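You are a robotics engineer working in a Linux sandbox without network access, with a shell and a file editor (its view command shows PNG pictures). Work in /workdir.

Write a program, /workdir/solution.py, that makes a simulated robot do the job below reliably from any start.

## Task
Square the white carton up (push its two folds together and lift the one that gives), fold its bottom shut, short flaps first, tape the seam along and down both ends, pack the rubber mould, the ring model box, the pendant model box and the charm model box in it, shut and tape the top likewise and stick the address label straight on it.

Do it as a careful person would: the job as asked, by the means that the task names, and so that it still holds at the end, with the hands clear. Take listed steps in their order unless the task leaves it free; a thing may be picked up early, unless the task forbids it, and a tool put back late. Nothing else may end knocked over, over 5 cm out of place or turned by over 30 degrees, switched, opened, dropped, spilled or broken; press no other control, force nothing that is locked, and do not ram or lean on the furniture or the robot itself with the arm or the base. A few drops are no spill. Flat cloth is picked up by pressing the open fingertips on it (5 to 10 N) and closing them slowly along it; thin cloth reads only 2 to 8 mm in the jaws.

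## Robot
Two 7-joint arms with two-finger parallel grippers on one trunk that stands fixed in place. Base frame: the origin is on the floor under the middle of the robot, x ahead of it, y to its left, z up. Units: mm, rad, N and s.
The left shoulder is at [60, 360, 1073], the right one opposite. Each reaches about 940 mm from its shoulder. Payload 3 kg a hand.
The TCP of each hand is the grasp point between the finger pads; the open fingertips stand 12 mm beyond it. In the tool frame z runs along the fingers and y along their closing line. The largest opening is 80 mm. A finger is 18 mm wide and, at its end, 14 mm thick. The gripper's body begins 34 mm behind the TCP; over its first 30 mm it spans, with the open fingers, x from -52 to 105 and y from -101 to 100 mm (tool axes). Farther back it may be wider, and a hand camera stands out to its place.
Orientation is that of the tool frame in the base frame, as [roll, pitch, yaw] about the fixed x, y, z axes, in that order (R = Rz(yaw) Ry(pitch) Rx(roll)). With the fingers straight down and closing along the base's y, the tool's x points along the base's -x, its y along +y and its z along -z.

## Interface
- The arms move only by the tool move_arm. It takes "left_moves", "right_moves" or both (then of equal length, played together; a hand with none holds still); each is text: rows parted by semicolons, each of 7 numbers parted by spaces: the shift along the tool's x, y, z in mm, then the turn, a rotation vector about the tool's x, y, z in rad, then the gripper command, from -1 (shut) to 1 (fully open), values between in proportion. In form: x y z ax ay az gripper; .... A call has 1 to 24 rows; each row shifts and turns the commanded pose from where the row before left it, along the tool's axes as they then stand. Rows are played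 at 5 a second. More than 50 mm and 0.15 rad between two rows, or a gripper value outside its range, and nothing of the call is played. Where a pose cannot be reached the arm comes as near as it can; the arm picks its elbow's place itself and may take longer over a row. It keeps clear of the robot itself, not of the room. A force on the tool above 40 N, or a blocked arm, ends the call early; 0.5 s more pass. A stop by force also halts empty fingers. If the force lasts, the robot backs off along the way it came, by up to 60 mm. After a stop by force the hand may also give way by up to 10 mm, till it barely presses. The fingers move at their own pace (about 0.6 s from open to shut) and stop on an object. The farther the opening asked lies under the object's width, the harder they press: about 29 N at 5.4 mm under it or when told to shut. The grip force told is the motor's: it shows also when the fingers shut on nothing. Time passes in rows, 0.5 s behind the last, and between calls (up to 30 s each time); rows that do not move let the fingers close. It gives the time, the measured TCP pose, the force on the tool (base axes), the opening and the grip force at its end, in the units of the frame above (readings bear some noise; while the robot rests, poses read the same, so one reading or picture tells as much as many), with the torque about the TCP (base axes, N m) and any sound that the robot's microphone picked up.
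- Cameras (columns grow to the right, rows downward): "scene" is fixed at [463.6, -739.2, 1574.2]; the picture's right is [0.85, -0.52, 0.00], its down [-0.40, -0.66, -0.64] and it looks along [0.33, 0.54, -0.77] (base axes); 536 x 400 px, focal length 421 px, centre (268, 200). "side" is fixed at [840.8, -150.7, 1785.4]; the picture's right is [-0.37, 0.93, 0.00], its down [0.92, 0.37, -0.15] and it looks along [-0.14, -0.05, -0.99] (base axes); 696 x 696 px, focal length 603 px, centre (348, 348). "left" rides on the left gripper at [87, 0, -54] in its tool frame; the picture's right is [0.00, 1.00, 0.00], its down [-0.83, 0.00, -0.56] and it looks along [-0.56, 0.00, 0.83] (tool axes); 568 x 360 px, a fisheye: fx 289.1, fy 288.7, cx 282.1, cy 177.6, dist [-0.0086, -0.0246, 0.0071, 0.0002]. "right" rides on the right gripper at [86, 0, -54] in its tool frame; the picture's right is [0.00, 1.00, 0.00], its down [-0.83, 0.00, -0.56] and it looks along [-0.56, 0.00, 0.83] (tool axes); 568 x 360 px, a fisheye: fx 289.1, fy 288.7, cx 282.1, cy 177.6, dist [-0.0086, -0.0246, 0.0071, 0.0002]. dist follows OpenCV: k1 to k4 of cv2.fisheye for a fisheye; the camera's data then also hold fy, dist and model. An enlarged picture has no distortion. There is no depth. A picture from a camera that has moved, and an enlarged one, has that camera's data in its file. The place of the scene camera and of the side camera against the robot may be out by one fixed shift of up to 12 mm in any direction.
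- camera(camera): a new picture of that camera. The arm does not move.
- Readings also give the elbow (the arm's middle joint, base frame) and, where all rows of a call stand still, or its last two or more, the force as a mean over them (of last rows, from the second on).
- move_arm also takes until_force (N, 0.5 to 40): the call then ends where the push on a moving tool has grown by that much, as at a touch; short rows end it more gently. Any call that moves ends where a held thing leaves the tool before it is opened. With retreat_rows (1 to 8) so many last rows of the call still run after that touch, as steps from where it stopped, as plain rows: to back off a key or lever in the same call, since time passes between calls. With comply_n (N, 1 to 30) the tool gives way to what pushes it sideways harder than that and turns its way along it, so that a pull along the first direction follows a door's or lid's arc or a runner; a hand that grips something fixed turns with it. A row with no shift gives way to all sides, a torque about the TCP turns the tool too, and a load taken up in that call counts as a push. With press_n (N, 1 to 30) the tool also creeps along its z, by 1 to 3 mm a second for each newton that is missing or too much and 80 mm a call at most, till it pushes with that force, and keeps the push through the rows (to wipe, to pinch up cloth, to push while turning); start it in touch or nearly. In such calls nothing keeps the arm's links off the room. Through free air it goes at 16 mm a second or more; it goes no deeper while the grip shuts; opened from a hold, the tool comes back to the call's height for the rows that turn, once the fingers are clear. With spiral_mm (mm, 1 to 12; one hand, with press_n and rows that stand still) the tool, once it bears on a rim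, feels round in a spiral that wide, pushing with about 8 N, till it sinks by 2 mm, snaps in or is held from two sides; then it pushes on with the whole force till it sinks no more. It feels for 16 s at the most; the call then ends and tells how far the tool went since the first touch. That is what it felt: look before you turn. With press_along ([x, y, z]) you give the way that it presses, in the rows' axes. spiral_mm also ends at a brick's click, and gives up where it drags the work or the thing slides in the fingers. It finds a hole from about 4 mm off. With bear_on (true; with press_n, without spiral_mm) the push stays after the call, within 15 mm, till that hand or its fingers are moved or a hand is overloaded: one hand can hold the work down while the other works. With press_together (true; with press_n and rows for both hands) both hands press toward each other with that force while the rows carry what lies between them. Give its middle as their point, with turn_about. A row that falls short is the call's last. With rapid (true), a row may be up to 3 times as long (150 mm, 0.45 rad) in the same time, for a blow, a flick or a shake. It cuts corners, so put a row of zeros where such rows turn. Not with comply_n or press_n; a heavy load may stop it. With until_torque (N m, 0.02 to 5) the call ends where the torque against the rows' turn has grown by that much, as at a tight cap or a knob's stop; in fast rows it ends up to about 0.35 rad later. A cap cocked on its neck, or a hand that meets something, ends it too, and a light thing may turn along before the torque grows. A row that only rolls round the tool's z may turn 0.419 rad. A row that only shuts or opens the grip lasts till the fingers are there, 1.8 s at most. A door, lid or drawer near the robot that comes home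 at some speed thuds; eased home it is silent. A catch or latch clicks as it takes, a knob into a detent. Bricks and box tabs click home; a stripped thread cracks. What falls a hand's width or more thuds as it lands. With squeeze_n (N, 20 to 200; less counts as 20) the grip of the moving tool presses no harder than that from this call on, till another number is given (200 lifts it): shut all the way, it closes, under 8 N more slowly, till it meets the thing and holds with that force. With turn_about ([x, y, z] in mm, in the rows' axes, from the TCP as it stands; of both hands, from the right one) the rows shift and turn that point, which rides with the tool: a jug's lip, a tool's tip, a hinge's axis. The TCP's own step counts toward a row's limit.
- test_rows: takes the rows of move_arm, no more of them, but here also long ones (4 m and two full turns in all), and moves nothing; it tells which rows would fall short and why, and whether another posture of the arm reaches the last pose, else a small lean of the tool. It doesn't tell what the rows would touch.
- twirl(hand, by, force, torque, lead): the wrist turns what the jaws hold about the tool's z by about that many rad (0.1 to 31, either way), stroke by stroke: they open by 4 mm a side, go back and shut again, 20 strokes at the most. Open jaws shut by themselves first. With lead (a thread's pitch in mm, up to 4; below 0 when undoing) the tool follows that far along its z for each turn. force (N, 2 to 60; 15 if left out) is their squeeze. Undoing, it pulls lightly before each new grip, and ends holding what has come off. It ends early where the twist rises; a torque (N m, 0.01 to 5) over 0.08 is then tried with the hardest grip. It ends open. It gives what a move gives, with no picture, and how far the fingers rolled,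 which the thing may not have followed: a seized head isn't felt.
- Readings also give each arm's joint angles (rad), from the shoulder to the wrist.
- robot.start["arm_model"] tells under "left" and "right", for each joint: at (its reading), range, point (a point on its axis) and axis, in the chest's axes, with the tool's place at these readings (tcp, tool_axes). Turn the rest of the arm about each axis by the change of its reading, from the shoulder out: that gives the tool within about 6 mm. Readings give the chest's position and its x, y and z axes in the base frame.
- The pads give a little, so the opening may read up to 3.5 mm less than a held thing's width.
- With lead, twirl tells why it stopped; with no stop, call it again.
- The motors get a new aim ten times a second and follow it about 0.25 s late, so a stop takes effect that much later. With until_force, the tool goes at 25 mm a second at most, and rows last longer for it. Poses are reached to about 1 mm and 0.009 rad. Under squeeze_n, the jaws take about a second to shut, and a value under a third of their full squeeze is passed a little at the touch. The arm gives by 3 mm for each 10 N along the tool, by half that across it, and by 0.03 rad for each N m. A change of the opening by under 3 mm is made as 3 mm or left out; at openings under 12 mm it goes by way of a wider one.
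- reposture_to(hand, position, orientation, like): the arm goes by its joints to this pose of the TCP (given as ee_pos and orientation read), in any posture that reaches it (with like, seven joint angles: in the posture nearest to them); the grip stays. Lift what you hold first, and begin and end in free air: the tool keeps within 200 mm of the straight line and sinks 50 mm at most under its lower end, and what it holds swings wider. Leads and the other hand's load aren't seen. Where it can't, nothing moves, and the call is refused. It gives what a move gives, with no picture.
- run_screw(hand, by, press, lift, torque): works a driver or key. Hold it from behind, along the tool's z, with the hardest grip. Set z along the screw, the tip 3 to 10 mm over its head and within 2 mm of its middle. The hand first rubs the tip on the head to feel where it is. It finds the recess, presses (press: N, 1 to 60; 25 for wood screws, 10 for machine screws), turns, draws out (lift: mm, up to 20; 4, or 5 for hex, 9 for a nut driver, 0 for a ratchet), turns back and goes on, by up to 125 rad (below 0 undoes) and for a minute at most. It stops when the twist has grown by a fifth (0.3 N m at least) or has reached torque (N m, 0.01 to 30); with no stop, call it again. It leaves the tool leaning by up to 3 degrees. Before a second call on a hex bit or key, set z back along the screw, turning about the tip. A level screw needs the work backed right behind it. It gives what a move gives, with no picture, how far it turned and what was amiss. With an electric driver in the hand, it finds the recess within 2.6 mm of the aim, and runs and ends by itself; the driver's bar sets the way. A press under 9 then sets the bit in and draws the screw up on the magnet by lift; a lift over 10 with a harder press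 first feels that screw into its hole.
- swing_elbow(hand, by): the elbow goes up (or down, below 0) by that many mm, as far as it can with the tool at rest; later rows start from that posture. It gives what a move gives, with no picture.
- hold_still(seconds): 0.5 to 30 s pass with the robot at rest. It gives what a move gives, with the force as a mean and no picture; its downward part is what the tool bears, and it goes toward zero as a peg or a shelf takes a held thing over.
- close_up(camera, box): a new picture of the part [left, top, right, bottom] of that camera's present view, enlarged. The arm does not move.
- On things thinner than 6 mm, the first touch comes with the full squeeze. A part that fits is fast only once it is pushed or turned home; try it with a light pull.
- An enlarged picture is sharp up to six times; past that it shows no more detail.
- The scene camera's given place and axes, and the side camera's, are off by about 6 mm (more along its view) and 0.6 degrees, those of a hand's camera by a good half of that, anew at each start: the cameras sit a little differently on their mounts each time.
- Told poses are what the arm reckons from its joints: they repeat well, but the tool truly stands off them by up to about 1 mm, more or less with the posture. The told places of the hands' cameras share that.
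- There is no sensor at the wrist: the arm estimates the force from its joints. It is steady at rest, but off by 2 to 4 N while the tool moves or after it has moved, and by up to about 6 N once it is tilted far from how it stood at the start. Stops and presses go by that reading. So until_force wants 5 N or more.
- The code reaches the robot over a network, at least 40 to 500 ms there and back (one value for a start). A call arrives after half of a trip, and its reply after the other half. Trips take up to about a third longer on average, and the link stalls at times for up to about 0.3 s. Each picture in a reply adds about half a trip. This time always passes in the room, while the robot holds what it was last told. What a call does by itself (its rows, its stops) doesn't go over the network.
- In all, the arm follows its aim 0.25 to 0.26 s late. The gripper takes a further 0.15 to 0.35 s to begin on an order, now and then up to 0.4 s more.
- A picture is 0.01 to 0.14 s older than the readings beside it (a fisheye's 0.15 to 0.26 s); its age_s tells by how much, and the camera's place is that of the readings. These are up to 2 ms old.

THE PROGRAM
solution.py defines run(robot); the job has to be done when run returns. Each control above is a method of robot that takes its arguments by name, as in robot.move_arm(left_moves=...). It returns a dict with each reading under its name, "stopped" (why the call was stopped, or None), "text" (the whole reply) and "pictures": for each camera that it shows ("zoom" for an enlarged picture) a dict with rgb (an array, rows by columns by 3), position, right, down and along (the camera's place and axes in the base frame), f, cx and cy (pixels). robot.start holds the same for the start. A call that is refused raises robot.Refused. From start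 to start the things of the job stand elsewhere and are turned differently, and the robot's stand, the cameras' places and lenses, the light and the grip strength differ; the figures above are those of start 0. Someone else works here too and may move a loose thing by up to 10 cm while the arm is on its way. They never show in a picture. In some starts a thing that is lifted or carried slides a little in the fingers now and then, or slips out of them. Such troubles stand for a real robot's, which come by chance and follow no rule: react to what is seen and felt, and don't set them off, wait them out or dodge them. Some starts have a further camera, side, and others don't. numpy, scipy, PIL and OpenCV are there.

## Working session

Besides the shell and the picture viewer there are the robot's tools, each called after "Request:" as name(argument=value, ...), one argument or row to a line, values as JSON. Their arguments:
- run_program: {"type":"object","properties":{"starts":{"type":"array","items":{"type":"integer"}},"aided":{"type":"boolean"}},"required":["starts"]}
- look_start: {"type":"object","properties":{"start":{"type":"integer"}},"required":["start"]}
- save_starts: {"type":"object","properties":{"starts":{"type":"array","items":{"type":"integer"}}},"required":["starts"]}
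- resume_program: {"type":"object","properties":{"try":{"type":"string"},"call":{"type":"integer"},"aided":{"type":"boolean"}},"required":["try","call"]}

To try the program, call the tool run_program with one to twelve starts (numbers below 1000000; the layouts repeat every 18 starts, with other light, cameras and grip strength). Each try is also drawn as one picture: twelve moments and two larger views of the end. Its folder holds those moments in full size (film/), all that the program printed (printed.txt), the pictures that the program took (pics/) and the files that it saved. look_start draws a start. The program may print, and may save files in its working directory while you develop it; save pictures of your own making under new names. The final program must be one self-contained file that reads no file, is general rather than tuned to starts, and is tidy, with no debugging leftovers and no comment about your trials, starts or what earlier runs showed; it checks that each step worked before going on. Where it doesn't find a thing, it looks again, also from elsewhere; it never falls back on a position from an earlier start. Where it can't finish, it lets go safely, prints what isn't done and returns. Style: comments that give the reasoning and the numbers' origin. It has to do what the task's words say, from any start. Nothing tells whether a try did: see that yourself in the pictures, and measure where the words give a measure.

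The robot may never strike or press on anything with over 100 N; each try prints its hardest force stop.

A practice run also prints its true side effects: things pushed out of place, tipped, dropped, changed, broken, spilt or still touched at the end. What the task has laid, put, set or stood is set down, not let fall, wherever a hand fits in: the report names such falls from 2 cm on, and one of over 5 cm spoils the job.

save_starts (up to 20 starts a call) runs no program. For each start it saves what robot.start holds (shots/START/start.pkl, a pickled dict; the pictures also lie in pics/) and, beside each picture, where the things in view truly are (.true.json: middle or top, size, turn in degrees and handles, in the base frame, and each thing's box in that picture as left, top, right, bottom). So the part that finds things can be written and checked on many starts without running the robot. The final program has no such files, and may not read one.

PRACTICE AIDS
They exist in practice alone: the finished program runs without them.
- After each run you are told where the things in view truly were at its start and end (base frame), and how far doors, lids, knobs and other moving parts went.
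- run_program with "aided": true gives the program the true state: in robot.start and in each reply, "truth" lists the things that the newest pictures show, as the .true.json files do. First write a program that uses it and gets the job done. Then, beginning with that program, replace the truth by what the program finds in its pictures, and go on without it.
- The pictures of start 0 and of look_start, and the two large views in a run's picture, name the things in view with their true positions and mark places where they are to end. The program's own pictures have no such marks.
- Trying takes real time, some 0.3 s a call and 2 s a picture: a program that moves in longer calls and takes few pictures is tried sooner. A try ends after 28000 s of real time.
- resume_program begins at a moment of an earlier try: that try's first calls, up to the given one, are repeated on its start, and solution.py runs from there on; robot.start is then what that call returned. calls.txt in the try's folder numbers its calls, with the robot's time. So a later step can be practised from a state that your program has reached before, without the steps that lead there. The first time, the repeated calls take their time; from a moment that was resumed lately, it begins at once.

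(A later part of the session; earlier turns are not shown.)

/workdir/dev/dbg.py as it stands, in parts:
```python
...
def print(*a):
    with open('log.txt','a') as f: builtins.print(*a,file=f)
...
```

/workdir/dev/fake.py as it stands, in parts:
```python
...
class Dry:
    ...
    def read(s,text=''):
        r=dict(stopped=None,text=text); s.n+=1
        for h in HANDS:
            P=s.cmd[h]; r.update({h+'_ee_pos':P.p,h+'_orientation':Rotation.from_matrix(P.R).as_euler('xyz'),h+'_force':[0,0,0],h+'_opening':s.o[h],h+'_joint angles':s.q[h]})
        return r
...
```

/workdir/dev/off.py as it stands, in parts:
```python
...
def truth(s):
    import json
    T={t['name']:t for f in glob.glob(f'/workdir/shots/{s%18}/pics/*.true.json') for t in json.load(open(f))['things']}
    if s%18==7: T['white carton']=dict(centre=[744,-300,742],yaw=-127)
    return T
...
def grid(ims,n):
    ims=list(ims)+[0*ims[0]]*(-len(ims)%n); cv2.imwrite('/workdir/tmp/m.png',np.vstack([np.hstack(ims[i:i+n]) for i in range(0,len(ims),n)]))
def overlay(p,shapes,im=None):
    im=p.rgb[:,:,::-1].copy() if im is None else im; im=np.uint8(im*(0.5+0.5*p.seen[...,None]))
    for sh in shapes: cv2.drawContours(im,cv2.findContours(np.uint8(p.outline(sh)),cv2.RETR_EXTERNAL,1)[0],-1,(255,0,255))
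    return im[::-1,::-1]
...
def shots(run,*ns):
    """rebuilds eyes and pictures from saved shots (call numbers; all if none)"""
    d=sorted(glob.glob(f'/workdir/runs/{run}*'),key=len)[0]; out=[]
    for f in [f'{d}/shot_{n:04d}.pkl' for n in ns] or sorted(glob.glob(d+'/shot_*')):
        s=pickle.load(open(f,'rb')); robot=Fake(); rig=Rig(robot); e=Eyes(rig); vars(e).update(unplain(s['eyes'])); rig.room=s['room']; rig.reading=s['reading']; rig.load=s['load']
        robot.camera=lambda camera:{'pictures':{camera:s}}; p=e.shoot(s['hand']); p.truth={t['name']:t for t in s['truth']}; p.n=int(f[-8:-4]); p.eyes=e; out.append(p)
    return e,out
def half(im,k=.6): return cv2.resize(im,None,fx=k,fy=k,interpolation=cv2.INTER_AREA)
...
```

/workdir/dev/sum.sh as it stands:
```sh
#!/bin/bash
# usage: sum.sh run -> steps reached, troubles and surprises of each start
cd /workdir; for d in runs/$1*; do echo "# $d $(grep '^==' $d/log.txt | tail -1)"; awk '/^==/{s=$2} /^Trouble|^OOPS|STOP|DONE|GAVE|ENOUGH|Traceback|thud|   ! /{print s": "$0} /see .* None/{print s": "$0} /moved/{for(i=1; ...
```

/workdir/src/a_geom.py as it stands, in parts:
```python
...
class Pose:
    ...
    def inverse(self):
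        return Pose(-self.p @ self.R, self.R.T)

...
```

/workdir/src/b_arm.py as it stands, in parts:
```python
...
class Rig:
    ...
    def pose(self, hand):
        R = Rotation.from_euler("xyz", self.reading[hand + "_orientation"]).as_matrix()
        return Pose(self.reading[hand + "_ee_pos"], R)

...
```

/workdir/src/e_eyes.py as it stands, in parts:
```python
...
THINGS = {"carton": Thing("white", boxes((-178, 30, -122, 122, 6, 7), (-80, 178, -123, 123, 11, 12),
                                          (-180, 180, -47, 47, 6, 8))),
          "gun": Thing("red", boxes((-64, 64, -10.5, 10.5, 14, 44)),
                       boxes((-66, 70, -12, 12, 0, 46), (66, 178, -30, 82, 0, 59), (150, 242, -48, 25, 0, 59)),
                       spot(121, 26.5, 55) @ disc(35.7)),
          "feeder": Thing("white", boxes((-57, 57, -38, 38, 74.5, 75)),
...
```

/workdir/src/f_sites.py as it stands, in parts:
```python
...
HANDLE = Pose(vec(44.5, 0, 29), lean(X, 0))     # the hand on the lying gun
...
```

Request:
run_program(
  starts=[18,19,21,22,23,24,25],
  aided=true,
)

```text
start 18: the program ran to its end; ended at 1718 s after 908 calls; force stops 0; side effects: none; picture: runs/087_start18/film.png
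truly, at the start (base frame, mm): white carton middle [691.0, -287.0, 742.0], turned -70.0 degrees; rubber mould middle [670.0, 6.0, 750.0], turned 47.0 degrees; white carton inside top [652.0, -302.0, 818.0], turned -70.0 degrees; ring model box middle [591.0, -114.0, 758.0], turned 56.0 degrees; pendant model box middle [572.0, 30.0, 755.0], turned -119.0 degrees; charm model box middle [727.0, 161.0, 755.0], turned -25.0 degrees; address label middle [805.0, -32.0, 815.0], turned -98.0 degrees; white carton left bottom flap middle [604.0, -287.0, 748.0], turned to 0.0 degrees (shut 90.0, open 0.0); white carton front bottom flap middle [610.0, -317.0, 742.0], turned to 0.0 degrees (shut 90.0, open 0.0); pocketed rubber slab middle [725.0, 580.0, 745.0], turned -90.0 degrees; covering rubber slab middle [725.0, 500.0, 745.0], turned -90.0 degrees; pocketed rubber slab middle [725.0, 660.0, 745.0], turned -90.0 degrees; white carton back bottom flap middle [662.0, -458.0, 751.0], turned to 0.0 degrees (shut 90.0, open 0.0); white carton left wall middle [681.0, -259.0, 748.0], turned to 2.0 degrees (shut 90.0, open 0.0)
truly, at the end (base frame, mm): white carton middle [575.0, -227.0, 790.0], turned 149.0 degrees; rubber mould middle [635.0, -125.0, 754.0], turned -31.0 degrees; white carton inside top [615.0, -161.0, 748.0], turned 149.0 degrees; ring model box middle [589.0, -196.0, 762.0], turned -122.0 degrees; pendant model box middle [632.0, -131.0, 779.0], turned -120.0 degrees; charm model box middle [588.0, -201.0, 795.0], turned 149.0 degrees; address label middle [632.0, -131.0, 840.0], turned -121.0 degrees
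truly, parts that move: white carton left bottom flap turns from 90 (shut) to 0 (open) degrees: 0 at the start, 0 to 111 on the way, 89.7 at the end; white carton front bottom flap turns from 90 (shut) to 0 (open) degrees: 0 at the start, -1.6 to 90.3 on the way, 89.9 at the end; white carton back bottom flap turns from 90 (shut) to 0 (open) degrees: 0 at the start, -1.5 to 90.3 on the way, 89.9 at the end; white carton left wall turns from 90 (shut) to 0 (open) degrees: 2 at the start, 2 to 97.8 on the way, 88.8 at the end; white carton left top flap turns from 90 (shut) to 0 (open) degrees: 0 at the start, 0 to 106.5 on the way, 89.9 at the end; white carton front top flap turns from 90 (shut) to 0 (open) degrees: 0 at the start, -1.5 to 90.3 on the way, 90.2 at the end; white carton back wall turns from 90 (shut) to 0 (open) degrees: 178 at the start, 82.2 to 178 on the way, 91.2 at the end; white carton back top flap turns from 90 (shut) to 0 (open) degrees: 0 at the start, -1.5 to 90.3 on the way, 90.2 at the end

start 19: the program ran to its end; ended at 1003 s after 607 calls; force stops 0; side effects: none; picture: runs/087_start19/film.png
truly, at the start (base frame, mm): white carton middle [669.0, -246.0, 742.0], turned -101.0 degrees; rubber mould middle [746.0, 132.0, 750.0], turned 62.0 degrees; white carton inside top [628.0, -238.0, 818.0], turned -101.0 degrees; ring model box middle [506.0, -6.0, 758.0], turned -138.0 degrees; pendant model box middle [529.0, 130.0, 755.0], turned 177.0 degrees; charm model box middle [598.0, -23.0, 755.0], turned 115.0 degrees; address label middle [750.0, 8.0, 815.0], turned -99.0 degrees; white carton back bottom flap middle [556.0, -376.0, 751.0], turned to 0.0 degrees (shut 90.0, open 0.0); white carton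 back wall middle [641.0, -393.0, 751.0], turned to 178.0 degrees (shut 90.0, open 0.0); white carton front bottom flap middle [585.0, -229.0, 742.0], turned to 0.0 degrees (shut 90.0, open 0.0); white carton left bottom flap middle [594.0, -200.0, 748.0], turned to 0.0 degrees (shut 90.0, open 0.0); label feeder middle [776.0, 4.0, 777.0], turned -99.0 degrees; white carton left wall middle [675.0, -216.0, 748.0], turned to 2.0 degrees (shut 90.0, open 0.0); white carton back top flap middle [725.0, -409.0, 751.0], turned to 0.0 degrees (shut 90.0, open 0.0); white carton front top flap middle [754.0, -262.0, 742.0], turned to 0.0 degrees (shut 90.0, open 0.0); white carton left top flap middle [756.0, -232.0, 748.0], turned to 0.0 degrees (shut 90.0, open 0.0)
truly, at the end (base frame, mm): white carton middle [561.0, -212.0, 790.0], turned 156.0 degrees; rubber mould middle [821.0, 116.0, 750.0], turned 61.0 degrees; white carton inside top [592.0, -141.0, 748.0], turned 156.0 degrees; ring model box middle [519.0, 127.0, 758.0], turned -140.0 degrees; pendant model box middle [638.0, 110.0, 755.0], turned 178.0 degrees; charm model box middle [619.0, 232.0, 755.0], turned 116.0 degrees; address label middle [750.0, 8.0, 815.0], turned -99.0 degrees; white carton back top flap middle [619.0, -69.0, 876.0], turned to 0.2 degrees (shut 90.0, open 0.0); label feeder middle [776.0, 4.0, 777.0], turned -99.0 degrees; white carton back wall middle [619.0, -69.0, 790.0], turned to 91.7 degrees (shut 90.0, open 0.0); white carton back bottom flap middle [604.0, -104.0, 742.0], turned to 90.2 degrees (shut 90.0, open 0.0); white carton right top flap middle [492.0, -98.0, 872.0], turned to -0.0 degrees (shut 90.0, open 0.0); white carton right wall middle [492.0, -97.0, 790.0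], turned to 88.3 degrees (shut 90.0, open 0.0); white carton right bottom flap middle [528.0, -112.0, 746.0], turned to 89.9 degrees (shut 90.0, open 0.0); white carton left bottom flap middle [653.0, -169.0, 746.0], turned to 89.9 degrees (shut 90.0, open 0.0); white carton left top flap middle [688.0, -183.0, 872.0], turned to 0.0 degrees (shut 90.0, open 0.0)
truly, parts that move: white carton back bottom flap turns from 90 (shut) to 0 (open) degrees: 0 at the start, -1.5 to 90.3 on the way, 90.2 at the end; white carton back wall turns from 90 (shut) to 0 (open) degrees: 178 at the start, 80.1 to 178 on the way, 91.7 at the end; white carton front bottom flap turns from 90 (shut) to 0 (open) degrees: 0 at the start, -1.8 to 90.3 on the way, 90.2 at the end; white carton left bottom flap turns from 90 (shut) to 0 (open) degrees: 0 at the start, 0 to 110.7 on the way, 89.9 at the end; white carton left wall turns from 90 (shut) to 0 (open) degrees: 2 at the start, 2 to 99.9 on the way, 88.3 at the end; white carton back top flap turns from 90 (shut) to 0 (open) degrees: 0 at the start, -0.6 to 1.4 on the way, 0.2 at the end; white carton front top flap turns from 90 (shut) to 0 (open) degrees: 0 at the start, -1.3 to 6.1 on the way, -1.2 at the end; white carton left top flap turns from 90 (shut) to 0 (open) degrees: 0 at the start, 0 to 0 on the way, 0 at the end

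start 21: the program ran to its end; ended at 1680 s after 952 calls; force stops 1, the hardest at 40 N; side effects: none; picture: runs/087_start21/film.png
truly, at the start (base frame, mm): white carton middle [519.0, -210.0, 742.0], turned -31.0 degrees; rubber mould middle [535.0, 27.0, 750.0], turned -10.0 degrees; white carton inside top [497.0, -246.0, 818.0], turned -31.0 degrees; ring model box middle [385.0, -1.0, 758.0], turned -112.0 degrees; pendant model box middle [434.0, 122.0, 755.0], turned 21.0 degrees; charm model box middle [566.0, 181.0, 755.0], turned 125.0 degrees; address label middle [640.0, -5.0, 815.0], turned -103.0 degrees; red tape gun middle [597.0, -507.0, 769.0], turned 12.0 degrees; white carton back bottom flap middle [602.0, -361.0, 751.0], turned to 0.0 degrees (shut 90.0, open 0.0); label feeder middle [665.0, -11.0, 777.0], turned -103.0 degrees; white carton back wall middle [647.0, -288.0, 751.0], turned to 178.0 degrees (shut 90.0, open 0.0); white carton front bottom flap middle [474.0, -283.0, 742.0], turned to 0.0 degrees (shut 90.0, open 0.0); white carton left bottom flap middle [450.0, -264.0, 748.0], turned to 0.0 degrees (shut 90.0, open 0.0); white carton left wall middle [493.0, -194.0, 748.0], turned to 2.0 degrees (shut 90.0, open 0.0); white carton back top flap middle [692.0, -214.0, 751.0], turned to 0.0 degrees (shut 90.0, open 0.0); white carton right top flap middle [715.0, -233.0, 744.0], turned to -0.0 degrees (shut 90.0, open 0.0)
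truly, at the end (base frame, mm): white carton middle [600.0, -257.0, 790.0], turned 168.0 degrees; rubber mould middle [626.0, -142.0, 754.0], turned -12.0 degrees; white carton inside top [616.0, -182.0, 748.0], turned 168.0 degrees; ring model box middle [608.0, -223.0, 762.0], turned 79.0 degrees; pendant model box middle [626.0, -147.0, 779.0], turned 78.0 degrees; charm model box middle [606.0, -222.0, 795.0], turned -102.0 degrees; address label middle [628.0, -146.0, 840.0], turned -102.0 degrees
truly, parts that move: white carton back bottom flap turns from 90 (shut) to 0 (open) degrees: 0 at the start, -1.5 to 90.3 on the way, 89.9 at the end; white carton back wall turns from 90 (shut) to 0 (open) degrees: 178 at the start, 81.7 to 178 on the way, 91.1 at the end; white carton front bottom flap turns from 90 (shut) to 0 (open) degrees: 0 at the start, -2 to 90.3 on the way, 89.9 at the end; white carton left bottom flap turns from 90 (shut) to 0 (open) degrees: 0 at the start, 0 to 108.9 on the way, 89.7 at the end; white carton left wall turns from 90 (shut) to 0 (open) degrees: 2 at the start, 2 to 98.3 on the way, 88.9 at the end; white carton back top flap turns from 90 (shut) to 0 (open) degrees: 0 at the start, -1.5 to 90.3 on the way, 90.2 at the end; white carton right top flap turns from 90 (shut) to 0 (open) degrees: -0 at the start, -0 to 106.7 on the way, 89.9 at the end; white carton left top flap turns from 90 (shut) to 0 (open) degrees: 0 at the start, -1.3 to 107 on the way, 89.9 at the end

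start 22: the program ran to its end; ended at 1183 s after 699 calls; force stops 0; side effects: none; picture: runs/087_start22/film.png
truly, at the start (base frame, mm): white carton middle [550.0, -173.0, 742.0], turned -27.0 degrees; rubber mould middle [526.0, 73.0, 750.0], turned 163.0 degrees; white carton inside top [531.0, -211.0, 818.0], turned -27.0 degrees; ring model box middle [442.0, 94.0, 758.0], turned -19.0 degrees; pendant model box middle [493.0, 306.0, 755.0], turned -137.0 degrees; charm model box middle [530.0, 208.0, 755.0], turned -31.0 degrees; address label middle [657.0, 210.0, 815.0], turned -115.0 degrees; white carton left bottom flap middle [486.0, -233.0, 748.0], turned to 0.0 degrees (shut 90.0, open 0.0); white carton front bottom flap middle [511.0, -250.0, 742.0], turned to 0.0 degrees (shut 90.0, open 0.0); label feeder middle [681.0, 199.0, 777.0], turned -115.0 degrees; white carton left wall middle [523.0, -160.0, 748.0], turned to 2.0 degrees (shut 90.0, open 0.0); white carton back bottom flap middle [645.0, -318.0, 751.0], turned to 0.0 degrees (shut 90.0, open 0.0); white carton back wall middle [684.0, -240.0, 751.0], turned to 178.0 degrees (shut 90.0, open 0.0); white carton left top flap middle [560.0, -86.0, 748.0], turned to 0.0 degrees (shut 90.0, open 0.0); white carton front top flap middle [589.0, -96.0, 742.0], turned to 0.0 degrees (shut 90.0, open 0.0); white carton back top flap middle [723.0, -163.0, 751.0], turned to 0.0 degrees (shut 90.0, open 0.0)
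truly, at the end (base frame, mm): white carton middle [826.0, -381.0, 864.0], turned 80.0 degrees; rubber mould middle [526.0, 73.0, 750.0], turned 163.0 degrees; white carton inside top [751.0, -367.0, 906.0], turned 80.0 degrees; ring model box middle [442.0, 94.0, 758.0], turned -19.0 degrees; pendant model box middle [493.0, 306.0, 755.0], turned -137.0 degrees; charm model box middle [530.0, 208.0, 755.0], turned -31.0 degrees; address label middle [657.0, 210.0, 815.0], turned -115.0 degrees; label feeder middle [681.0, 199.0, 777.0], turned -115.0 degrees
truly, parts that move: white carton left bottom flap turns from 90 (shut) to 0 (open) degrees: 0 at the start, 0 to 105.9 on the way, 88.7 at the end; white carton front bottom flap turns from 90 (shut) to 0 (open) degrees: 0 at the start, -1.7 to 90.3 on the way, 48.5 at the end; white carton left wall turns from 90 (shut) to 0 (open) degrees: 2 at the start, 2 to 98.2 on the way, 87.4 at the end; white carton back bottom flap turns from 90 (shut) to 0 (open) degrees: 0 at the start, -1.5 to 90.3 on the way, 52.6 at the end; white carton back wall turns from 90 (shut) to 0 (open) degrees: 178 at the start, 81.8 to 178 on the way, 92.6 at the end; white carton left top flap turns from 90 (shut) to 0 (open) degrees: 0 at the start, 0 to 0.2 on the way, 0.2 at the end; white carton front top flap turns from 90 (shut) to 0 (open) degrees: 0 at the start, -2.5 to 5.6 on the way, 0.7 at the end; white carton back top flap turns from 90 (shut) to 0 (open) degrees: 0 at the start, -1.4 to 5.1 on the way, 0.8 at the end

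start 23: the program ran to its end; ended at 688 s after 421 calls; force stops 0; side effects: none; picture: runs/087_start23/film.png
truly, at the start (base frame, mm): white carton middle [637.0, -157.0, 742.0], turned -125.0 degrees; rubber mould middle [487.0, -33.0, 750.0], turned -2.0 degrees; white carton inside top [603.0, -133.0, 818.0], turned -125.0 degrees; ring model box middle [596.0, 44.0, 758.0], turned -110.0 degrees; pendant model box middle [641.0, 177.0, 755.0], turned 110.0 degrees; charm model box middle [561.0, 283.0, 755.0], turned 29.0 degrees; address label middle [780.0, 71.0, 815.0], turned -82.0 degrees; white carton back bottom flap middle [481.0, -231.0, 751.0], turned to 0.0 degrees (shut 90.0, open 0.0); white carton back wall middle [552.0, -280.0, 751.0], turned to 178.0 degrees (shut 90.0, open 0.0); white carton right bottom flap middle [467.0, -258.0, 744.0], turned to -0.0 degrees (shut 90.0, open 0.0); white carton front bottom flap middle [566.0, -107.0, 742.0], turned to 0.0 degrees (shut 90.0, open 0.0); white carton left bottom flap middle [587.0, -85.0, 748.0], turned to 0.0 degrees (shut 90.0, open 0.0); white carton right wall middle [534.0, -305.0, 744.0], turned to 2.0 degrees (shut 90.0, open 0.0); white carton left wall middle [654.0, -132.0, 748.0], turned to 2.0 degrees (shut 90.0, open 0.0); white carton back top flap middle [623.0, -329.0, 751.0], turned to 0.0 degrees (shut 90.0, open 0.0); white carton right top flap middle [602.0, -352.0, 744.0], turned to -0.0 degrees (shut 90.0, open 0.0)
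truly, at the end (base frame, mm): white carton middle [810.0, -694.0, 864.0], turned -54.0 degrees; rubber mould middle [700.0, 293.0, 750.0], turned -1.0 degrees; white carton inside top [872.0, -649.0, 906.0], turned -54.0 degrees; ring model box middle [801.0, 233.0, 758.0], turned -110.0 degrees; pendant model box middle [641.0, 177.0, 755.0], turned 110.0 degrees; charm model box middle [561.0, 283.0, 755.0], turned 29.0 degrees; address label middle [780.0, 71.0, 815.0], turned -82.0 degrees
truly, parts that move: white carton back bottom flap turns from 90 (shut) to 0 (open) degrees: 0 at the start, -1.5 to 90.3 on the way, 52.7 at the end; white carton back wall turns from 90 (shut) to 0 (open) degrees: 178 at the start, 81.5 to 178 on the way, 92.6 at the end; white carton right bottom flap turns from 90 (shut) to 0 (open) degrees: -0 at the start, -0 to 108.2 on the way, 88.8 at the end; white carton front bottom flap turns from 90 (shut) to 0 (open) degrees: 0 at the start, -1.5 to 90.3 on the way, 52.6 at the end; white carton left bottom flap turns from 90 (shut) to 0 (open) degrees: 0 at the start, 0 to 108.1 on the way, 88.8 at the end; white carton right wall turns from 90 (shut) to 0 (open) degrees: 2 at the start, 2 to 98.5 on the way, 87.4 at the end; white carton left wall turns from 90 (shut) to 0 (open) degrees: 2 at the start, 2 to 98.5 on the way, 87.4 at the end; white carton back top flap turns from 90 (shut) to 0 (open) degrees: 0 at the start, -0.4 to 1.1 on the way, -0.1 at the end

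start 24: the program ran to its end; ended at 1164 s after 611 calls; force stops 0; side effects: pc carton back bottom is still touched; pc gun is still touched; picture: runs/087_start24/film.png
truly, at the start (base frame, mm): white carton middle [596.0, -206.0, 742.0], turned -80.0 degrees; rubber mould middle [567.0, 229.0, 750.0], turned -8.0 degrees; white carton inside top [554.0, -213.0, 818.0], turned -80.0 degrees; ring model box middle [508.0, 1.0, 758.0], turned -163.0 degrees; pendant model box middle [663.0, 181.0, 755.0], turned -7.0 degrees; charm model box middle [595.0, 5.0, 755.0], turned -22.0 degrees; address label middle [731.0, 45.0, 815.0], turned -99.0 degrees; white carton left bottom flap middle [509.0, -190.0, 748.0], turned to 0.0 degrees (shut 90.0, open 0.0); white carton front bottom flap middle [510.0, -220.0, 742.0], turned to 0.0 degrees (shut 90.0, open 0.0); white carton left wall middle [591.0, -176.0, 748.0], turned to 2.0 degrees (shut 90.0, open 0.0); white carton back bottom flap middle [535.0, -368.0, 751.0], turned to 0.0 degrees (shut 90.0, open 0.0); label feeder middle [757.0, 41.0, 777.0], turned -99.0 degrees; white carton back wall middle [620.0, -353.0, 751.0], turned to 178.0 degrees (shut 90.0, open 0.0); white carton left top flap middle [672.0, -162.0, 748.0], turned to 0.0 degrees (shut 90.0, open 0.0); white carton right bottom flap middle [544.0, -397.0, 744.0], turned to -0.0 degrees (shut 90.0, open 0.0); white carton front top flap middle [681.0, -191.0, 742.0], turned to 0.0 degrees (shut 90.0, open 0.0)
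truly, at the end (base frame, mm): white carton middle [652.0, -294.0, 864.0], turned -19.0 degrees; rubber mould middle [567.0, 229.0, 750.0], turned -8.0 degrees; white carton inside top [677.0, -222.0, 906.0], turned -19.0 degrees; ring model box middle [683.0, 290.0, 758.0], turned -166.0 degrees; pendant model box middle [663.0, 181.0, 755.0], turned -7.0 degrees; charm model box middle [802.0, 292.0, 755.0], turned -21.0 degrees; address label middle [731.0, 45.0, 815.0], turned -99.0 degrees; white carton back bottom flap middle [698.0, -181.0, 933.0], turned to 56.7 degrees (shut 90.0, open 0.0); white carton back wall middle [709.0, -151.0, 864.0], turned to 92.6 degrees (shut 90.0, open 0.0); red tape gun middle [485.0, -94.0, 998.0], turned -18.0 degrees; white carton left bottom flap middle [615.0, -202.0, 909.0], turned to 88.8 degrees (shut 90.0, open 0.0); white carton right bottom flap middle [746.0, -244.0, 909.0], turned to 88.9 degrees (shut 90.0, open 0.0); white carton left wall middle [580.0, -188.0, 864.0], turned to 87.4 degrees (shut 90.0, open 0.0); white carton front bottom flap middle [662.0, -266.0, 935.0], turned to 52.6 degrees (shut 90.0, open 0.0); white carton back top flap middle [707.0, -156.0, 778.0], turned to 7.6 degrees (shut 90.0, open 0.0); white carton left top flap middle [580.0, -188.0, 781.0], turned to 0.5 degrees (shut 90.0, open 0.0)
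truly, parts that move: white carton left bottom flap turns from 90 (shut) to 0 (open) degrees: 0 at the start, 0 to 108.2 on the way, 88.8 at the end; white carton front bottom flap turns from 90 (shut) to 0 (open) degrees: 0 at the start, -1.7 to 90.3 on the way, 52.6 at the end; white carton left wall turns from 90 (shut) to 0 (open) degrees: 2 at the start, 2 to 99 on the way, 87.4 at the end; white carton back bottom flap turns from 90 (shut) to 0 (open) degrees: 0 at the start, -1.5 to 90.3 on the way, 56.7 at the end; white carton back wall turns from 90 (shut) to 0 (open) degrees: 178 at the start, 81 to 178 on the way, 92.6 at the end; white carton left top flap turns from 90 (shut) to 0 (open) degrees: 0 at the start, 0 to 0.8 on the way, 0.5 at the end; white carton right bottom flap turns from 90 (shut) to 0 (open) degrees: -0 at the start, -0 to 108.4 on the way, 88.9 at the end; white carton front top flap turns from 90 (shut) to 0 (open) degrees: 0 at the start, 0 to 18.6 on the way, 9.6 at the end

start 25: the program ran to its end; ended at 284 s after 183 calls; force stops 0; side effects: none; picture: runs/087_start25/film.png
truly, at the start (base frame, mm): rubber mould middle [749.0, -81.0, 750.0], turned -107.0 degrees; white carton inside top [710.0, -275.0, 818.0], turned -127.0 degrees; ring model box middle [775.0, 105.0, 758.0], turned -19.0 degrees; pendant model box middle [630.0, -89.0, 755.0], turned 5.0 degrees; charm model box middle [788.0, 15.0, 755.0], turned 92.0 degrees; address label middle [896.0, -77.0, 815.0], turned -109.0 degrees; white carton back bottom flap middle [584.0, -367.0, 751.0], turned to 0.0 degrees (shut 90.0, open 0.0); white carton right bottom flap middle [569.0, -394.0, 744.0], turned to -0.0 degrees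 (shut 90.0, open 0.0); white carton back wall middle [652.0, -420.0, 751.0], turned to 178.0 degrees (shut 90.0, open 0.0); white carton front bottom flap middle [675.0, -248.0, 742.0], turned to 0.0 degrees (shut 90.0, open 0.0); white carton right wall middle [634.0, -444.0, 744.0], turned to 2.0 degrees (shut 90.0, open 0.0); white carton left bottom flap middle [696.0, -227.0, 748.0], turned to 0.0 degrees (shut 90.0, open 0.0); white carton left wall middle [762.0, -277.0, 748.0], turned to 2.0 degrees (shut 90.0, open 0.0); white carton back top flap middle [721.0, -472.0, 751.0], turned to 0.0 degrees (shut 90.0, open 0.0); white carton right top flap middle [700.0, -494.0, 744.0], turned to -0.0 degrees (shut 90.0, open 0.0); white carton front top flap middle [812.0, -353.0, 742.0], turned to 0.0 degrees (shut 90.0, open 0.0)
truly, at the end (base frame, mm): white carton middle [651.0, -231.0, 742.0], turned -104.0 degrees; rubber mould middle [749.0, -81.0, 750.0], turned -107.0 degrees; white carton inside top [610.0, -221.0, 818.0], turned -104.0 degrees; ring model box middle [775.0, 105.0, 758.0], turned -19.0 degrees; pendant model box middle [621.0, 191.0, 755.0], turned 5.0 degrees; charm model box middle [788.0, 15.0, 755.0], turned 92.0 degrees; address label middle [896.0, -77.0, 815.0], turned -109.0 degrees; red tape gun middle [807.0, -661.0, 769.0], turned 12.0 degrees; label feeder middle [921.0, -85.0, 777.0], turned -109.0 degrees; white carton left wall middle [658.0, -202.0, 748.0], turned to 2.0 degrees (shut 90.0, open 0.0); white carton left bottom flap middle [578.0, -181.0, 748.0], turned to 0.0 degrees (shut 90.0, open 0.0); white carton left top flap middle [738.0, -222.0, 748.0], turned to 0.0 degrees (shut 90.0, open 0.0); white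 carton front bottom flap middle [567.0, -210.0, 742.0], turned to 0.0 degrees (shut 90.0, open 0.0); white carton right top flap middle [686.0, -426.0, 744.0], turned to -0.0 degrees (shut 90.0, open 0.0); white carton front top flap middle [734.0, -252.0, 742.0], turned to 0.0 degrees (shut 90.0, open 0.0); white carton right wall middle [606.0, -406.0, 744.0], turned to 2.0 degrees (shut 90.0, open 0.0)
truly, parts that move: white carton back bottom flap turns from 90 (shut) to 0 (open) degrees: 0 at the start, 0 to 0 on the way, 0 at the end; white carton right bottom flap turns from 90 (shut) to 0 (open) degrees: -0 at the start, -0 to -0 on the way, -0 at the end; white carton back wall turns from 90 (shut) to 0 (open) degrees: 178 at the start, 178 to 178 on the way, 178 at the end; white carton front bottom flap turns from 90 (shut) to 0 (open) degrees: 0 at the start, 0 to 0 on the way, 0 at the end; white carton right wall turns from 90 (shut) to 0 (open) degrees: 2 at the start, 2 to 2 on the way, 2 at the end; white carton left bottom flap turns from 90 (shut) to 0 (open) degrees: 0 at the start, 0 to 0 on the way, 0 at the end; white carton left wall turns from 90 (shut) to 0 (open) degrees: 2 at the start, 2 to 2 on the way, 2 at the end; white carton back top flap turns from 90 (shut) to 0 (open) degrees: 0 at the start, 0 to 0 on the way, 0 at the end
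```

```bash
cd /workdir && dev/sum.sh 087
```

```text
# runs/087_start18 == 12 stick the label on #819 t=1574
5:   see carton #408 [ 661.8 -199.   864.1] 7.7 moved 4.4 10.3 q88/1 sk88.3 [90. 90. 90. 90.] TRUE [ 660. -201.  864.] y8.0 sk[88.1] Kb90 fb90 ft1 lb9
11:    STOP stopped in row 6 (right hand): the held thing left the tool; the commanded pose is now the measured one
11: Trouble: stopped in row 6 (right hand): the held thing left the tool; the commanded pose is now the measured one
11: OOPS #735 Trouble tape/pick/shift/go/move
11:   see gun #747 [ 601.1 -844.9  740.1] 31.5 moved 91.0 12.4 q95/2 
12: DONE #908 t=1718
# runs/087_start19 == 6 pack the rubber mould #442 t=780
6:   see rubber #490 [820.1 114.7 739.9] -29.4 moved 77.3 0.8 q89/2 true [821.0, 116.0, 750.0] 61.0
6: Trouble: there is no room to grasp the rubber mould
6: OOPS #490 Trouble <lambda>/pack/set_aside/pick/hover/check
6: Trouble: there is no room to grasp the rubber mould
6: OOPS #570 Trouble <lambda>/pack/set_aside/pick/hover/check
6:    STOP stopped in row 4 (left hand): the held thing left the tool; the commanded pose is now the measured one
6: Trouble: stopped in row 4 (left hand): the held thing left the tool; the commanded pose is now the measured one
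6: OOPS #605 Trouble <lambda>/pack/set_aside/set_aside/pick/shift/go/move
6: ENOUGH
# runs/087_start21 == 12 stick the label on #820 t=1476
1:   see carton #98 [ 431.2 -150.2  740.1] -70.3 moved 10.9 25.7 q94/1 
1:   see carton #110 [ 435.8 -138.9  740.1] -86.0 moved 1.4 10.0 q94/1 
1:   see carton #120 [ 436.6 -138.8  740.1] -89.9 moved 2.0 6.1 q94/1 
4:   see gun #389 [ 518.2 -565.2  740.1] 18.7 moved 24.3 7.0 q95/1 
12:    STOP stopped in row 1 (left hand): the force on the tool passed its limit at 40 N (the readings are from after the stop); the commanded pose is
12: Trouble: stopped in row 1 (left hand): the force on the tool passed its limit at 40 N (the readings are from after the stop); the commanded pose i
12: OOPS #860 Trouble address/take_label/grip/shift/go/move
12: DONE #952 t=1680
# runs/087_start22 == 4 tape the bottom #256 t=448
1:   see carton #55 [ 583.9 -234.7  739.7] -55.9 moved 12.5 58.1 q91/2 
1:   see carton #67 [ 574.8 -240.   739.7] -81.5 moved 2.3 32.5 q94/2 
1:   see carton #77 [ 573.  -241.5  739.7] -91.4 moved 1.6 22.6 q94/1 
1:   see carton #87 [ 573.5 -240.4  739.7] -105.3 moved 1.1 8.7 q94/1 
4: Trouble: the right hand found nothing to bear on
4: OOPS #334 Trouble tape/draw_tape/bear
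4:   see carton #354 [ 720.9 -250.4  863.7] 0.3 moved 44.8 7.1 q87/1 sk87.6 [90. 52. 61. 51.] TRUE [ 722.5 -250.   864. ] y0.0 sk[87.9] Kb52 fb52 lb89
4:    STOP stopped in row 4 (right hand): the held thing left the tool; the commanded pose is now the measured one
4:   see gun #453 [ 533.5 -591.3  739.7] 0.2 moved 27.7 5.4 q95/1 
4:   see carton #457 None  q52/25 sk87.7 [90. 90. 90. 90.] TRUE [ 751.5 -363.5  864. ] y80.0 sk[87.4] Kb53 fb48 lb89 rb89 
4: Trouble: the carton is not as expected
4: OOPS #457 Trouble tape/confirm/check
4:   see carton #464 None  q51/25 sk87.7 [90. 90. 90. 90.] TRUE [ 751.5 -363.8  864. ] y80.0 sk[87.4] Kb53 fb48 lb89 rb89 rt1 
4:   see carton #484 None  q34/25 sk87.7 [90. 90. 90. 90.] TRUE [ 751.5 -363.8  864. ] y80.0 sk[87.4] Kb53 fb48 lb89 rb89 
# runs/087_start23 == 4 tape the bottom #262 t=449
4: Trouble: the right hand found nothing to bear on
4: OOPS #320 Trouble tape/draw_tape/bear
4:   see carton #341 None  q32/25 sk88.9 [88. 36. 87. 45.] TRUE None y-54.0 sk[]  
4:   see carton #357 None  q26/25 sk88.9 [88. 36. 87. 45.] TRUE None y-54.0 sk[87.4] Kb53 fb53 lb89 
4:   see carton #375 None  q30/25 sk88.9 [88. 36. 87. 45.] TRUE None y-54.0 sk[]  
4: Trouble: the carton was not found
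4: OOPS #375 Trouble review/find
4:   see carton #381 None  q30/25 sk88.9 [88. 36. 87. 45.] TRUE None y-54.0 sk[]  
4:   see carton #400 None  q31/25 sk88.9 [88. 36. 87. 45.] TRUE [ 874. -652.  864.] y-54.0 sk[87.4] Kb53 fb53 lb89 rb89 
4:   see carton #419 None  q26/25 sk88.9 [88. 36. 87. 45.] TRUE None y-54.0 sk[]  
4: Trouble: the carton was not found
4: OOPS #419 Trouble review/find
4: ENOUGH
# runs/087_start24 == 4 tape the bottom #301 t=579
1:    heard thud
1:    STOP stopped (left hand): the held thing left the tool; the commanded pose is now the measured one
1: Trouble: stopped (left hand): the held thing left the tool; the commanded pose is now the measured one
1: OOPS #55 Trouble erect/bring/set_aside/put/travel/assume/hop/hop
1:   see ring #66 [527.2   1.6 740. ] -165.7 moved 22.3 3.1 q75/9 true [529.0, 3.0, 758.0] -166.0
1:   see charm #90 [597.1   4.6 740. ] 158.6 moved 1.7 179.3 q78/9 true [595.0, 5.0, 755.0] -22.0
4: Trouble: the tape does not run along the seam and down both ends
4: OOPS #402 Trouble tape/check
4:   see carton #446 [612.5 -53.2 864. ] -23.2 moved 106.8 0.8 q77/25 sk106.3 [90. 90. 90. 90.] TRUE [ 614.5 -159.5  864. ] y-24.0 sk[88.7] Kb52 fb52 
4:   see carton #449 [ 614.6 -159.8  864. ] -23.9 moved 106.6 0.7 q79/25 sk89.0 [90. 90. 90. 90.] TRUE [ 614.5 -159.5  864. ] y-24.0 sk[88.7] Kb52 fb5
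4:   see carton #462 [613.3 -53.9 864. ] -22.5 moved 106.1 1.5 q75/25 sk105.8 [90. 90. 90. 90.] TRUE [ 616. -160.  864.] y-24.0 sk[87.4] Kb53 Kt3 fb53
4:   see carton #465 [ 616.2 -161.   864. ] -23.7 moved 107.2 1.2 q80/25 sk88.2 [90. 90. 90. 90.] TRUE [ 616. -160.  864.] y-24.0 sk[87.4] Kb53 Kt3 fb
4:   see carton #479 [612.7 -53.2 864. ] -23.6 moved 106.8 0.4 q77/25 sk106.8 [90. 90. 90. 90.] TRUE [ 615.  -159.5  864. ] y-24.0 sk[87.4] Kb53 Kt3 f
4:   see carton #482 [ 614.2 -161.1  864. ] -24.6 moved 107.9 1.0 q80/25 sk88.7 [90. 90. 90. 90.] TRUE [ 615.  -159.5  864. ] y-24.0 sk[87.4] Kb53 Kt3
# runs/087_start25 == 1 square the carton up #82 t=122
0:   see feeder #37 None  q26/4 
0: Trouble: the feeder was not found
0: OOPS #37 Trouble survey/furnish
1: Trouble: the left arm cannot reach its work
1: OOPS #132 Trouble erect/square/take_stand/travel
1: Trouble: the left arm cannot reach its work
1: OOPS #158 Trouble erect/square/take_stand/travel
1: Trouble: the left arm cannot reach its work
1: OOPS #181 Trouble erect/square/take_stand/travel
1: ENOUGH
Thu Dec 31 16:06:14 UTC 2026
```

```bash
cd /workdir; f(){ sed 's/\[ */[/g; s/  */ /g; s/TRUE.*//' | cut -c1-120; }; for s in 23 24; do awk '/^== 4/,/^Trouble/' runs/087_start$s/log.txt | grep -vE "see (rub|ring|pend|charm|feed)" | f | tail -28; done;  awk '/^== 4/,/^Trouble/' runs/087_start22/log.txt | f | tail -18; for s in 18 19 21 22 24; do grep INHAND runs/087_start$s/log.txt | f | sed 's/INHAND//' | tr '\n' ' '; echo; done
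```

```text
== 4 tape the bottom #262 t=449
 see gun #270 [571.7 -511.8 739.7] -2.1 moved 2.3 0.3 q94/1 
picked t=468 r p[616.7 -512.8 899.3] F[0.3 0.8 -4.7] o22.1
 INHAND gun [-4. 1. -15.]
 INHAND gun [-4. 1. -15.]
 see carton #284 [580.7 -133.7 863.7] -26.0 moved 1.9 0.1 q92/1 sk88.9 [88. 36. 87. 45.] 
hold t=488 l p[525.4 -107.2 927.7] F[0.8 1.3 14.9] o68.0
draw aim [133. -0. -55.] dev [-3.3 -0.8 0.9] sw 39 F [-0.2 0.7 -1.5] o22.1 L [2. 1. 14.]
draw aim [90. -0. 9.] dev [-3.3 0.7 1.8] sw 21 F [-1.1 0.6 -2.1] o22.1 L [1. 1. 14.]
 press aim [89. -0. 6.] dev [-4.3 0.8 3.3] sw 21 F [-0.9 0. 1.7] o22.1 L [1. 1. 14.]
 press aim [89. -0. 5.] dev [-4.3 1.4 4.2] sw 21 F [-0.8 -0.3 4.2] o22.1 L [1. 1. 14.]
draw aim [39. -0. 5.] dev [-4.7 0.7 3.4] sw 16 F [0. 1.8 2.8] o22.1 L [1. 1. 13.]
slid t=504 l p[586.8 -139. 927.4] F[-3.2 0.6 13. ] o68.3 | r p[749.2 -216.6 1092.6] F[-0.5 0. -2.7] o22.1
draw aim [-99. -0. 5.] dev [-4.3 -0.2 3.7] sw -14 F [-2. 0.5 2.1] o22.1 L [0. 0. 0.]
draw aim [-118. 0. -11.] dev [-2.5 -1.4 3.2] sw -69 F [-0.8 0.6 -0.7] o22.1 L [-3. 1. 11.]
Trouble: the right hand found nothing to bear on
 see gun #310 [619. -667.6 740. ] 32.5 moved 0.5 0.1 q95/1 
 site [578. -96. 864.] -25 same [0.25 0.25 0. 140. ] 37s
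 see gun #335 [621.2 -666.8 740. ] 33.2 moved 2.4 0.7 q94/1 
picked t=656 r p[657.6 -642.6 898.7] F[1.8 0.7 -2.3] o22.0
 INHAND gun [-3. 0. -14.]
 INHAND gun [-3. 0. -14.]
 see carton #349 [577.8 -96.9 864. ] -25.2 moved 0.8 0.1 q91/1 sk88.9 [83. 36. 89. 45.] 
hold t=681 l p[522.4 -70.5 927.9] F[-1.3 2.6 14.1] o68.0
draw aim [133. -0. -55.] dev [-4. 0.9 1.3] sw 39 F [0.6 -2.3 -1. ] o22.0 L [-2. 1. 13.]
draw aim [90. 0. 9.] dev [-2.4 0.2 2.6] sw 21 F [-2.3 -3.1 0.2] o22.0 L [-3. 2. 13.]
 press aim [89. 0. 7.] dev [-3.3 1.1 2.8] sw 21 F [-1.4 -3.2 -0.1] o22.0 L [-2. 2. 13.]
 press aim [89. 0. 6.] dev [-4.2 1.6 4.4] sw 21 F [-0.9 -2.4 2.1] o22.0 L [-2. 2. 13.]
draw aim [39. -0. 6.] dev [-3.9 2.1 3.8] sw 16 F [0.5 -3.5 2. ] o22.0 L [-2. 2. 13.]
slid t=699 l p[647.3 -129.5 927.1] F[-3.1 1.3 12.7] o68.4 | r p[810.8 -207.3 1092.7] F[-2.2 -0.6 0. ] o22.0
draw aim [-99. -0. 6.] dev [-1.1 1.9 3.8] sw -15 F [2. -1. 6.9] o22.0 L [1. 1. 1.]
draw aim [-118. 0. -11.] dev [-2.7 0.7 3.3] sw -69 F [1.1 -2.5 -0.7] o22.0 L [-2. 2. 14.]
bear aim [-102. 0. -11.] dev [-5.7 1.2 1.7] sw -69 F [-5.4 -2.2 0.5] o22.0 L [-1. 2. 14.]
draw aim [-100. 0. -59.] dev [-5.6 1.8 1.6] sw -69 F [-5.4 -3.9 -1. ] o22.0 L [-1. 2. 15.]
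draw aim [-103. -0. -61.] dev [-2.8 0.6 3.5] sw -45 F [0.4 -1.9 -0.3] o22.2 L [-1. 3. 15.]
draw aim [-103. 0. -61.] dev [-6.4 1.1 2.8] sw -40 F [-3. -4.2 0.7] o22.2 L [1. 2. 14.]
draw aim [-104. 0. -61.] dev [-5.8 2.9 3.2] sw -37 F [-4.4 -2.8 0.2] o22.2 L [3. 2. 12.]
draw aim [-105. -0. -61.] dev [-6.9 3. 3.4] sw -34 F [-4.7 -2.5 2.7] o22.2 L [3. 2. 12.]
draw aim [-108. 0. -61.] dev [-4.7 2.6 3.4] sw -33 F [-5.3 -2.5 1.1] o22.2 L [3. 2. 12.]
draw aim [-111. 0. -61.] dev [-4.1 2.2 2.8] sw -33 F [-3.1 -1.4 -0.5] o22.2 L [2. 2. 13.]
draw aim [-128. -0. 67.] dev [-1.7 0.7 2.8] sw -19 F [-0.5 -2.1 -0.5] o22.2 L [0. 2. 15.]
 see gun #398 [623.4 -669.2 740. ] 34.3 moved 3.3 1.1 q94/1 
 see carton #402 [713.8 -171.7 864. ] -24.1 moved 17.8 1.2 q85/1 sk89.1 [90. 90. 90. 90.] 
Trouble: the tape does not run along the seam and down both ends
 see ring #275 [441.6 94.3 739.7] -109.0 moved 0.5 0.4 q86/1 true [442.0, 94.0, 758.0] -19.0
 see pendant #278 [489.5 306.2 739.7] -136.8 moved 0.2 0.1 q92/1 true [493.0, 306.0, 755.0] -137.0
 see charm #281 [529.4 208.1 739.7] -30.7 moved 0.2 0.1 q89/1 true [530.0, 208.0, 755.0] -31.0
 site [540. -222. 864.] -7 same [0.21 0.25 0. 140. ] 51s
 see gun #287 [524.5 -562.5 739.7] -5.5 moved 1.8 0.1 q94/1 
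picked t=522 r p[568.4 -566.3 899.1] F[3.7 1.3 -2.3] o22.1
 INHAND gun [-3. -0. -15.]
 INHAND gun [-2. 0. -15.]
 see carton #300 [539.2 -220. 863.7] -6.8 moved 2.1 0.1 q93/1 sk88.7 [89. 35. 83. 45.] 
hold t=541 l p[476.7 -213.7 927.6] F[1.5 -0.2 14.4] o68.5
draw aim [133. -0. -55.] dev [-2.2 1.1 1.5] sw 38 F [-0.9 6.6 -2.4] o22.1 L [2. -0. 14.]
draw aim [90. -0. 9.] dev [-1.7 1.1 2.4] sw 21 F [3.4 7.3 -1.2] o22.1 L [2. 0. 14.]
 press aim [89. -0. 7.] dev [-2.8 1.9 4.2] sw 21 F [3.2 7.4 4. ] o22.1 L [2. -0. 13.]
draw aim [39. -0. 7.] dev [-3.7 2.4 3.8] sw 16 F [0.2 6.3 -1. ] o22.1 L [0. 1. 14.]
slid t=558 l p[614.5 -231.4 927.7] F[-3.4 2.2 13.2] o68.9 | r p[796.3 -250.3 1093.8] F[-0.1 7.3 -4.9] o22.1
draw aim [-99. -0. 7.] dev [-0.3 2.7 3.7] sw -15 F [2.1 7.8 3. ] o22.1 L [2. 1. -1.]
draw aim [-119. -0. -11.] dev [-1.4 0.6 2.7] sw -70 F [-0.8 6.8 -4.3] o22.1 L [1. 1. 15.]
Trouble: the right hand found nothing to bear on
  gun [-3. -0. -1.]   gun [-3. -1. -1.]   rubber [-1. 0. -3.]   ring [1. -0. -1.]   pendant [1. 0. -0.]   charm [1. -2. -0.]   gun [-3. 0. -0.]   gun [-3. -1. -0.] 
  gun [-4. 0. -2.]   gun [-4. 0. -2.] 
  gun [-0. 0. -2.]   gun [0. 0. -2.]   rubber [0. -0. 0.]   ring [2. 0. -0.]   pendant [0. 0. -0.]   charm [-2. 0. -6.]   gun [-1. -0. 0.]   gun [-1. -0. 0.] 
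  gun [-3. -0. -15.]   gun [-2. 0. -15.]   gun [-2. 1. -16.]   gun [-3. 0. -16.] 
  gun [-3. 0. -14.]   gun [-3. 0. -14.]   gun [-3. 1. -14.]   gun [-2. 0. -13.] 
```

```bash
cd /workdir && cat > tmp/g1.py <<'E'
exec(open('/workdir/dev/off.py').read())
ims=[]
for run in sorted(glob.glob('runs/08[57]*')):
    for f in sorted(glob.glob(f'{run}/shot_*')):
        d=pickle.load(open(f,'rb'))
        if 20<d['reading']['right_opening']<24:
            e,(p,)=shots(run[5:],int(f[-8:-4])); p.seen[:]=1
            g=e.rig.pose('right')@HANDLE.inverse(); t=THINGS['gun']
            if run[-2:] in ('24','21'): ims.append(overlay(p,[g@t.shape,g@t.detail]))
            if d['hand']=='left':
                print(run,d['reading']['right_finger_force'],{k:v for k,v in p.truth['red tape gun'].items() if k in('tilt','size','yaw')},round(g.yaw)); break
grid([half(i,.75) for i in ims],2)
E
python3 tmp/g1.py; python3 - <<'P'
import glob,pickle
for run in sorted(glob.glob('/workdir/runs/08[0-2]*')+glob.glob('/workdir/runs/079*')):
    print(run[14:],max([max(pickle.load(open(f,'rb'))['reading'][h+'_finger_force'] for h in('left','right')) for f in glob.glob(run+'/shot_*')]+[0]),end='; ')
P
```

```text
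runs/085_start10 30.8 {'size': [307.0, 125.0, 58.0], 'yaw': -176.0, 'tilt': 90} -176
runs/085_start11 34.1 {'size': [307.0, 125.0, 58.0], 'yaw': 160.0, 'tilt': 90} 160
runs/085_start2 40.8 {'size': [307.0, 125.0, 58.0], 'yaw': -178.0, 'tilt': 91} -177
runs/087_start18 38.3 {'size': [307.0, 125.0, 58.0], 'yaw': 154.0, 'tilt': 90} 154
runs/087_start19 43.5 {'size': [307.0, 125.0, 58.0], 'yaw': 160.0, 'tilt': 91} 161
runs/087_start21 34.4 {'size': [307.0, 125.0, 58.0], 'yaw': -175.0, 'tilt': 91} -175
runs/087_start22 21.9 {'size': [307.0, 125.0, 58.0], 'yaw': 136.0, 'tilt': 106} 173
runs/087_start23 21.2 {'size': [307.0, 125.0, 58.0], 'yaw': 116.0, 'tilt': 107} 154
runs/087_start24 23.1 {'size': [307.0, 125.0, 58.0], 'yaw': 117.0, 'tilt': 107} 154
079_start0 29.6; 080_start0 29.0; 081_start1 0.2; 081_start10 0.2; 081_start13 0.2; 081_start2 0.2; 081_start4 0.2; 081_start8 0.1; 082_start10 21.7; 082_start11 25.0; 082_start15 24.4; 082_start16 31.1; 082_start17 19.8; 082_start2 31.2; 
```

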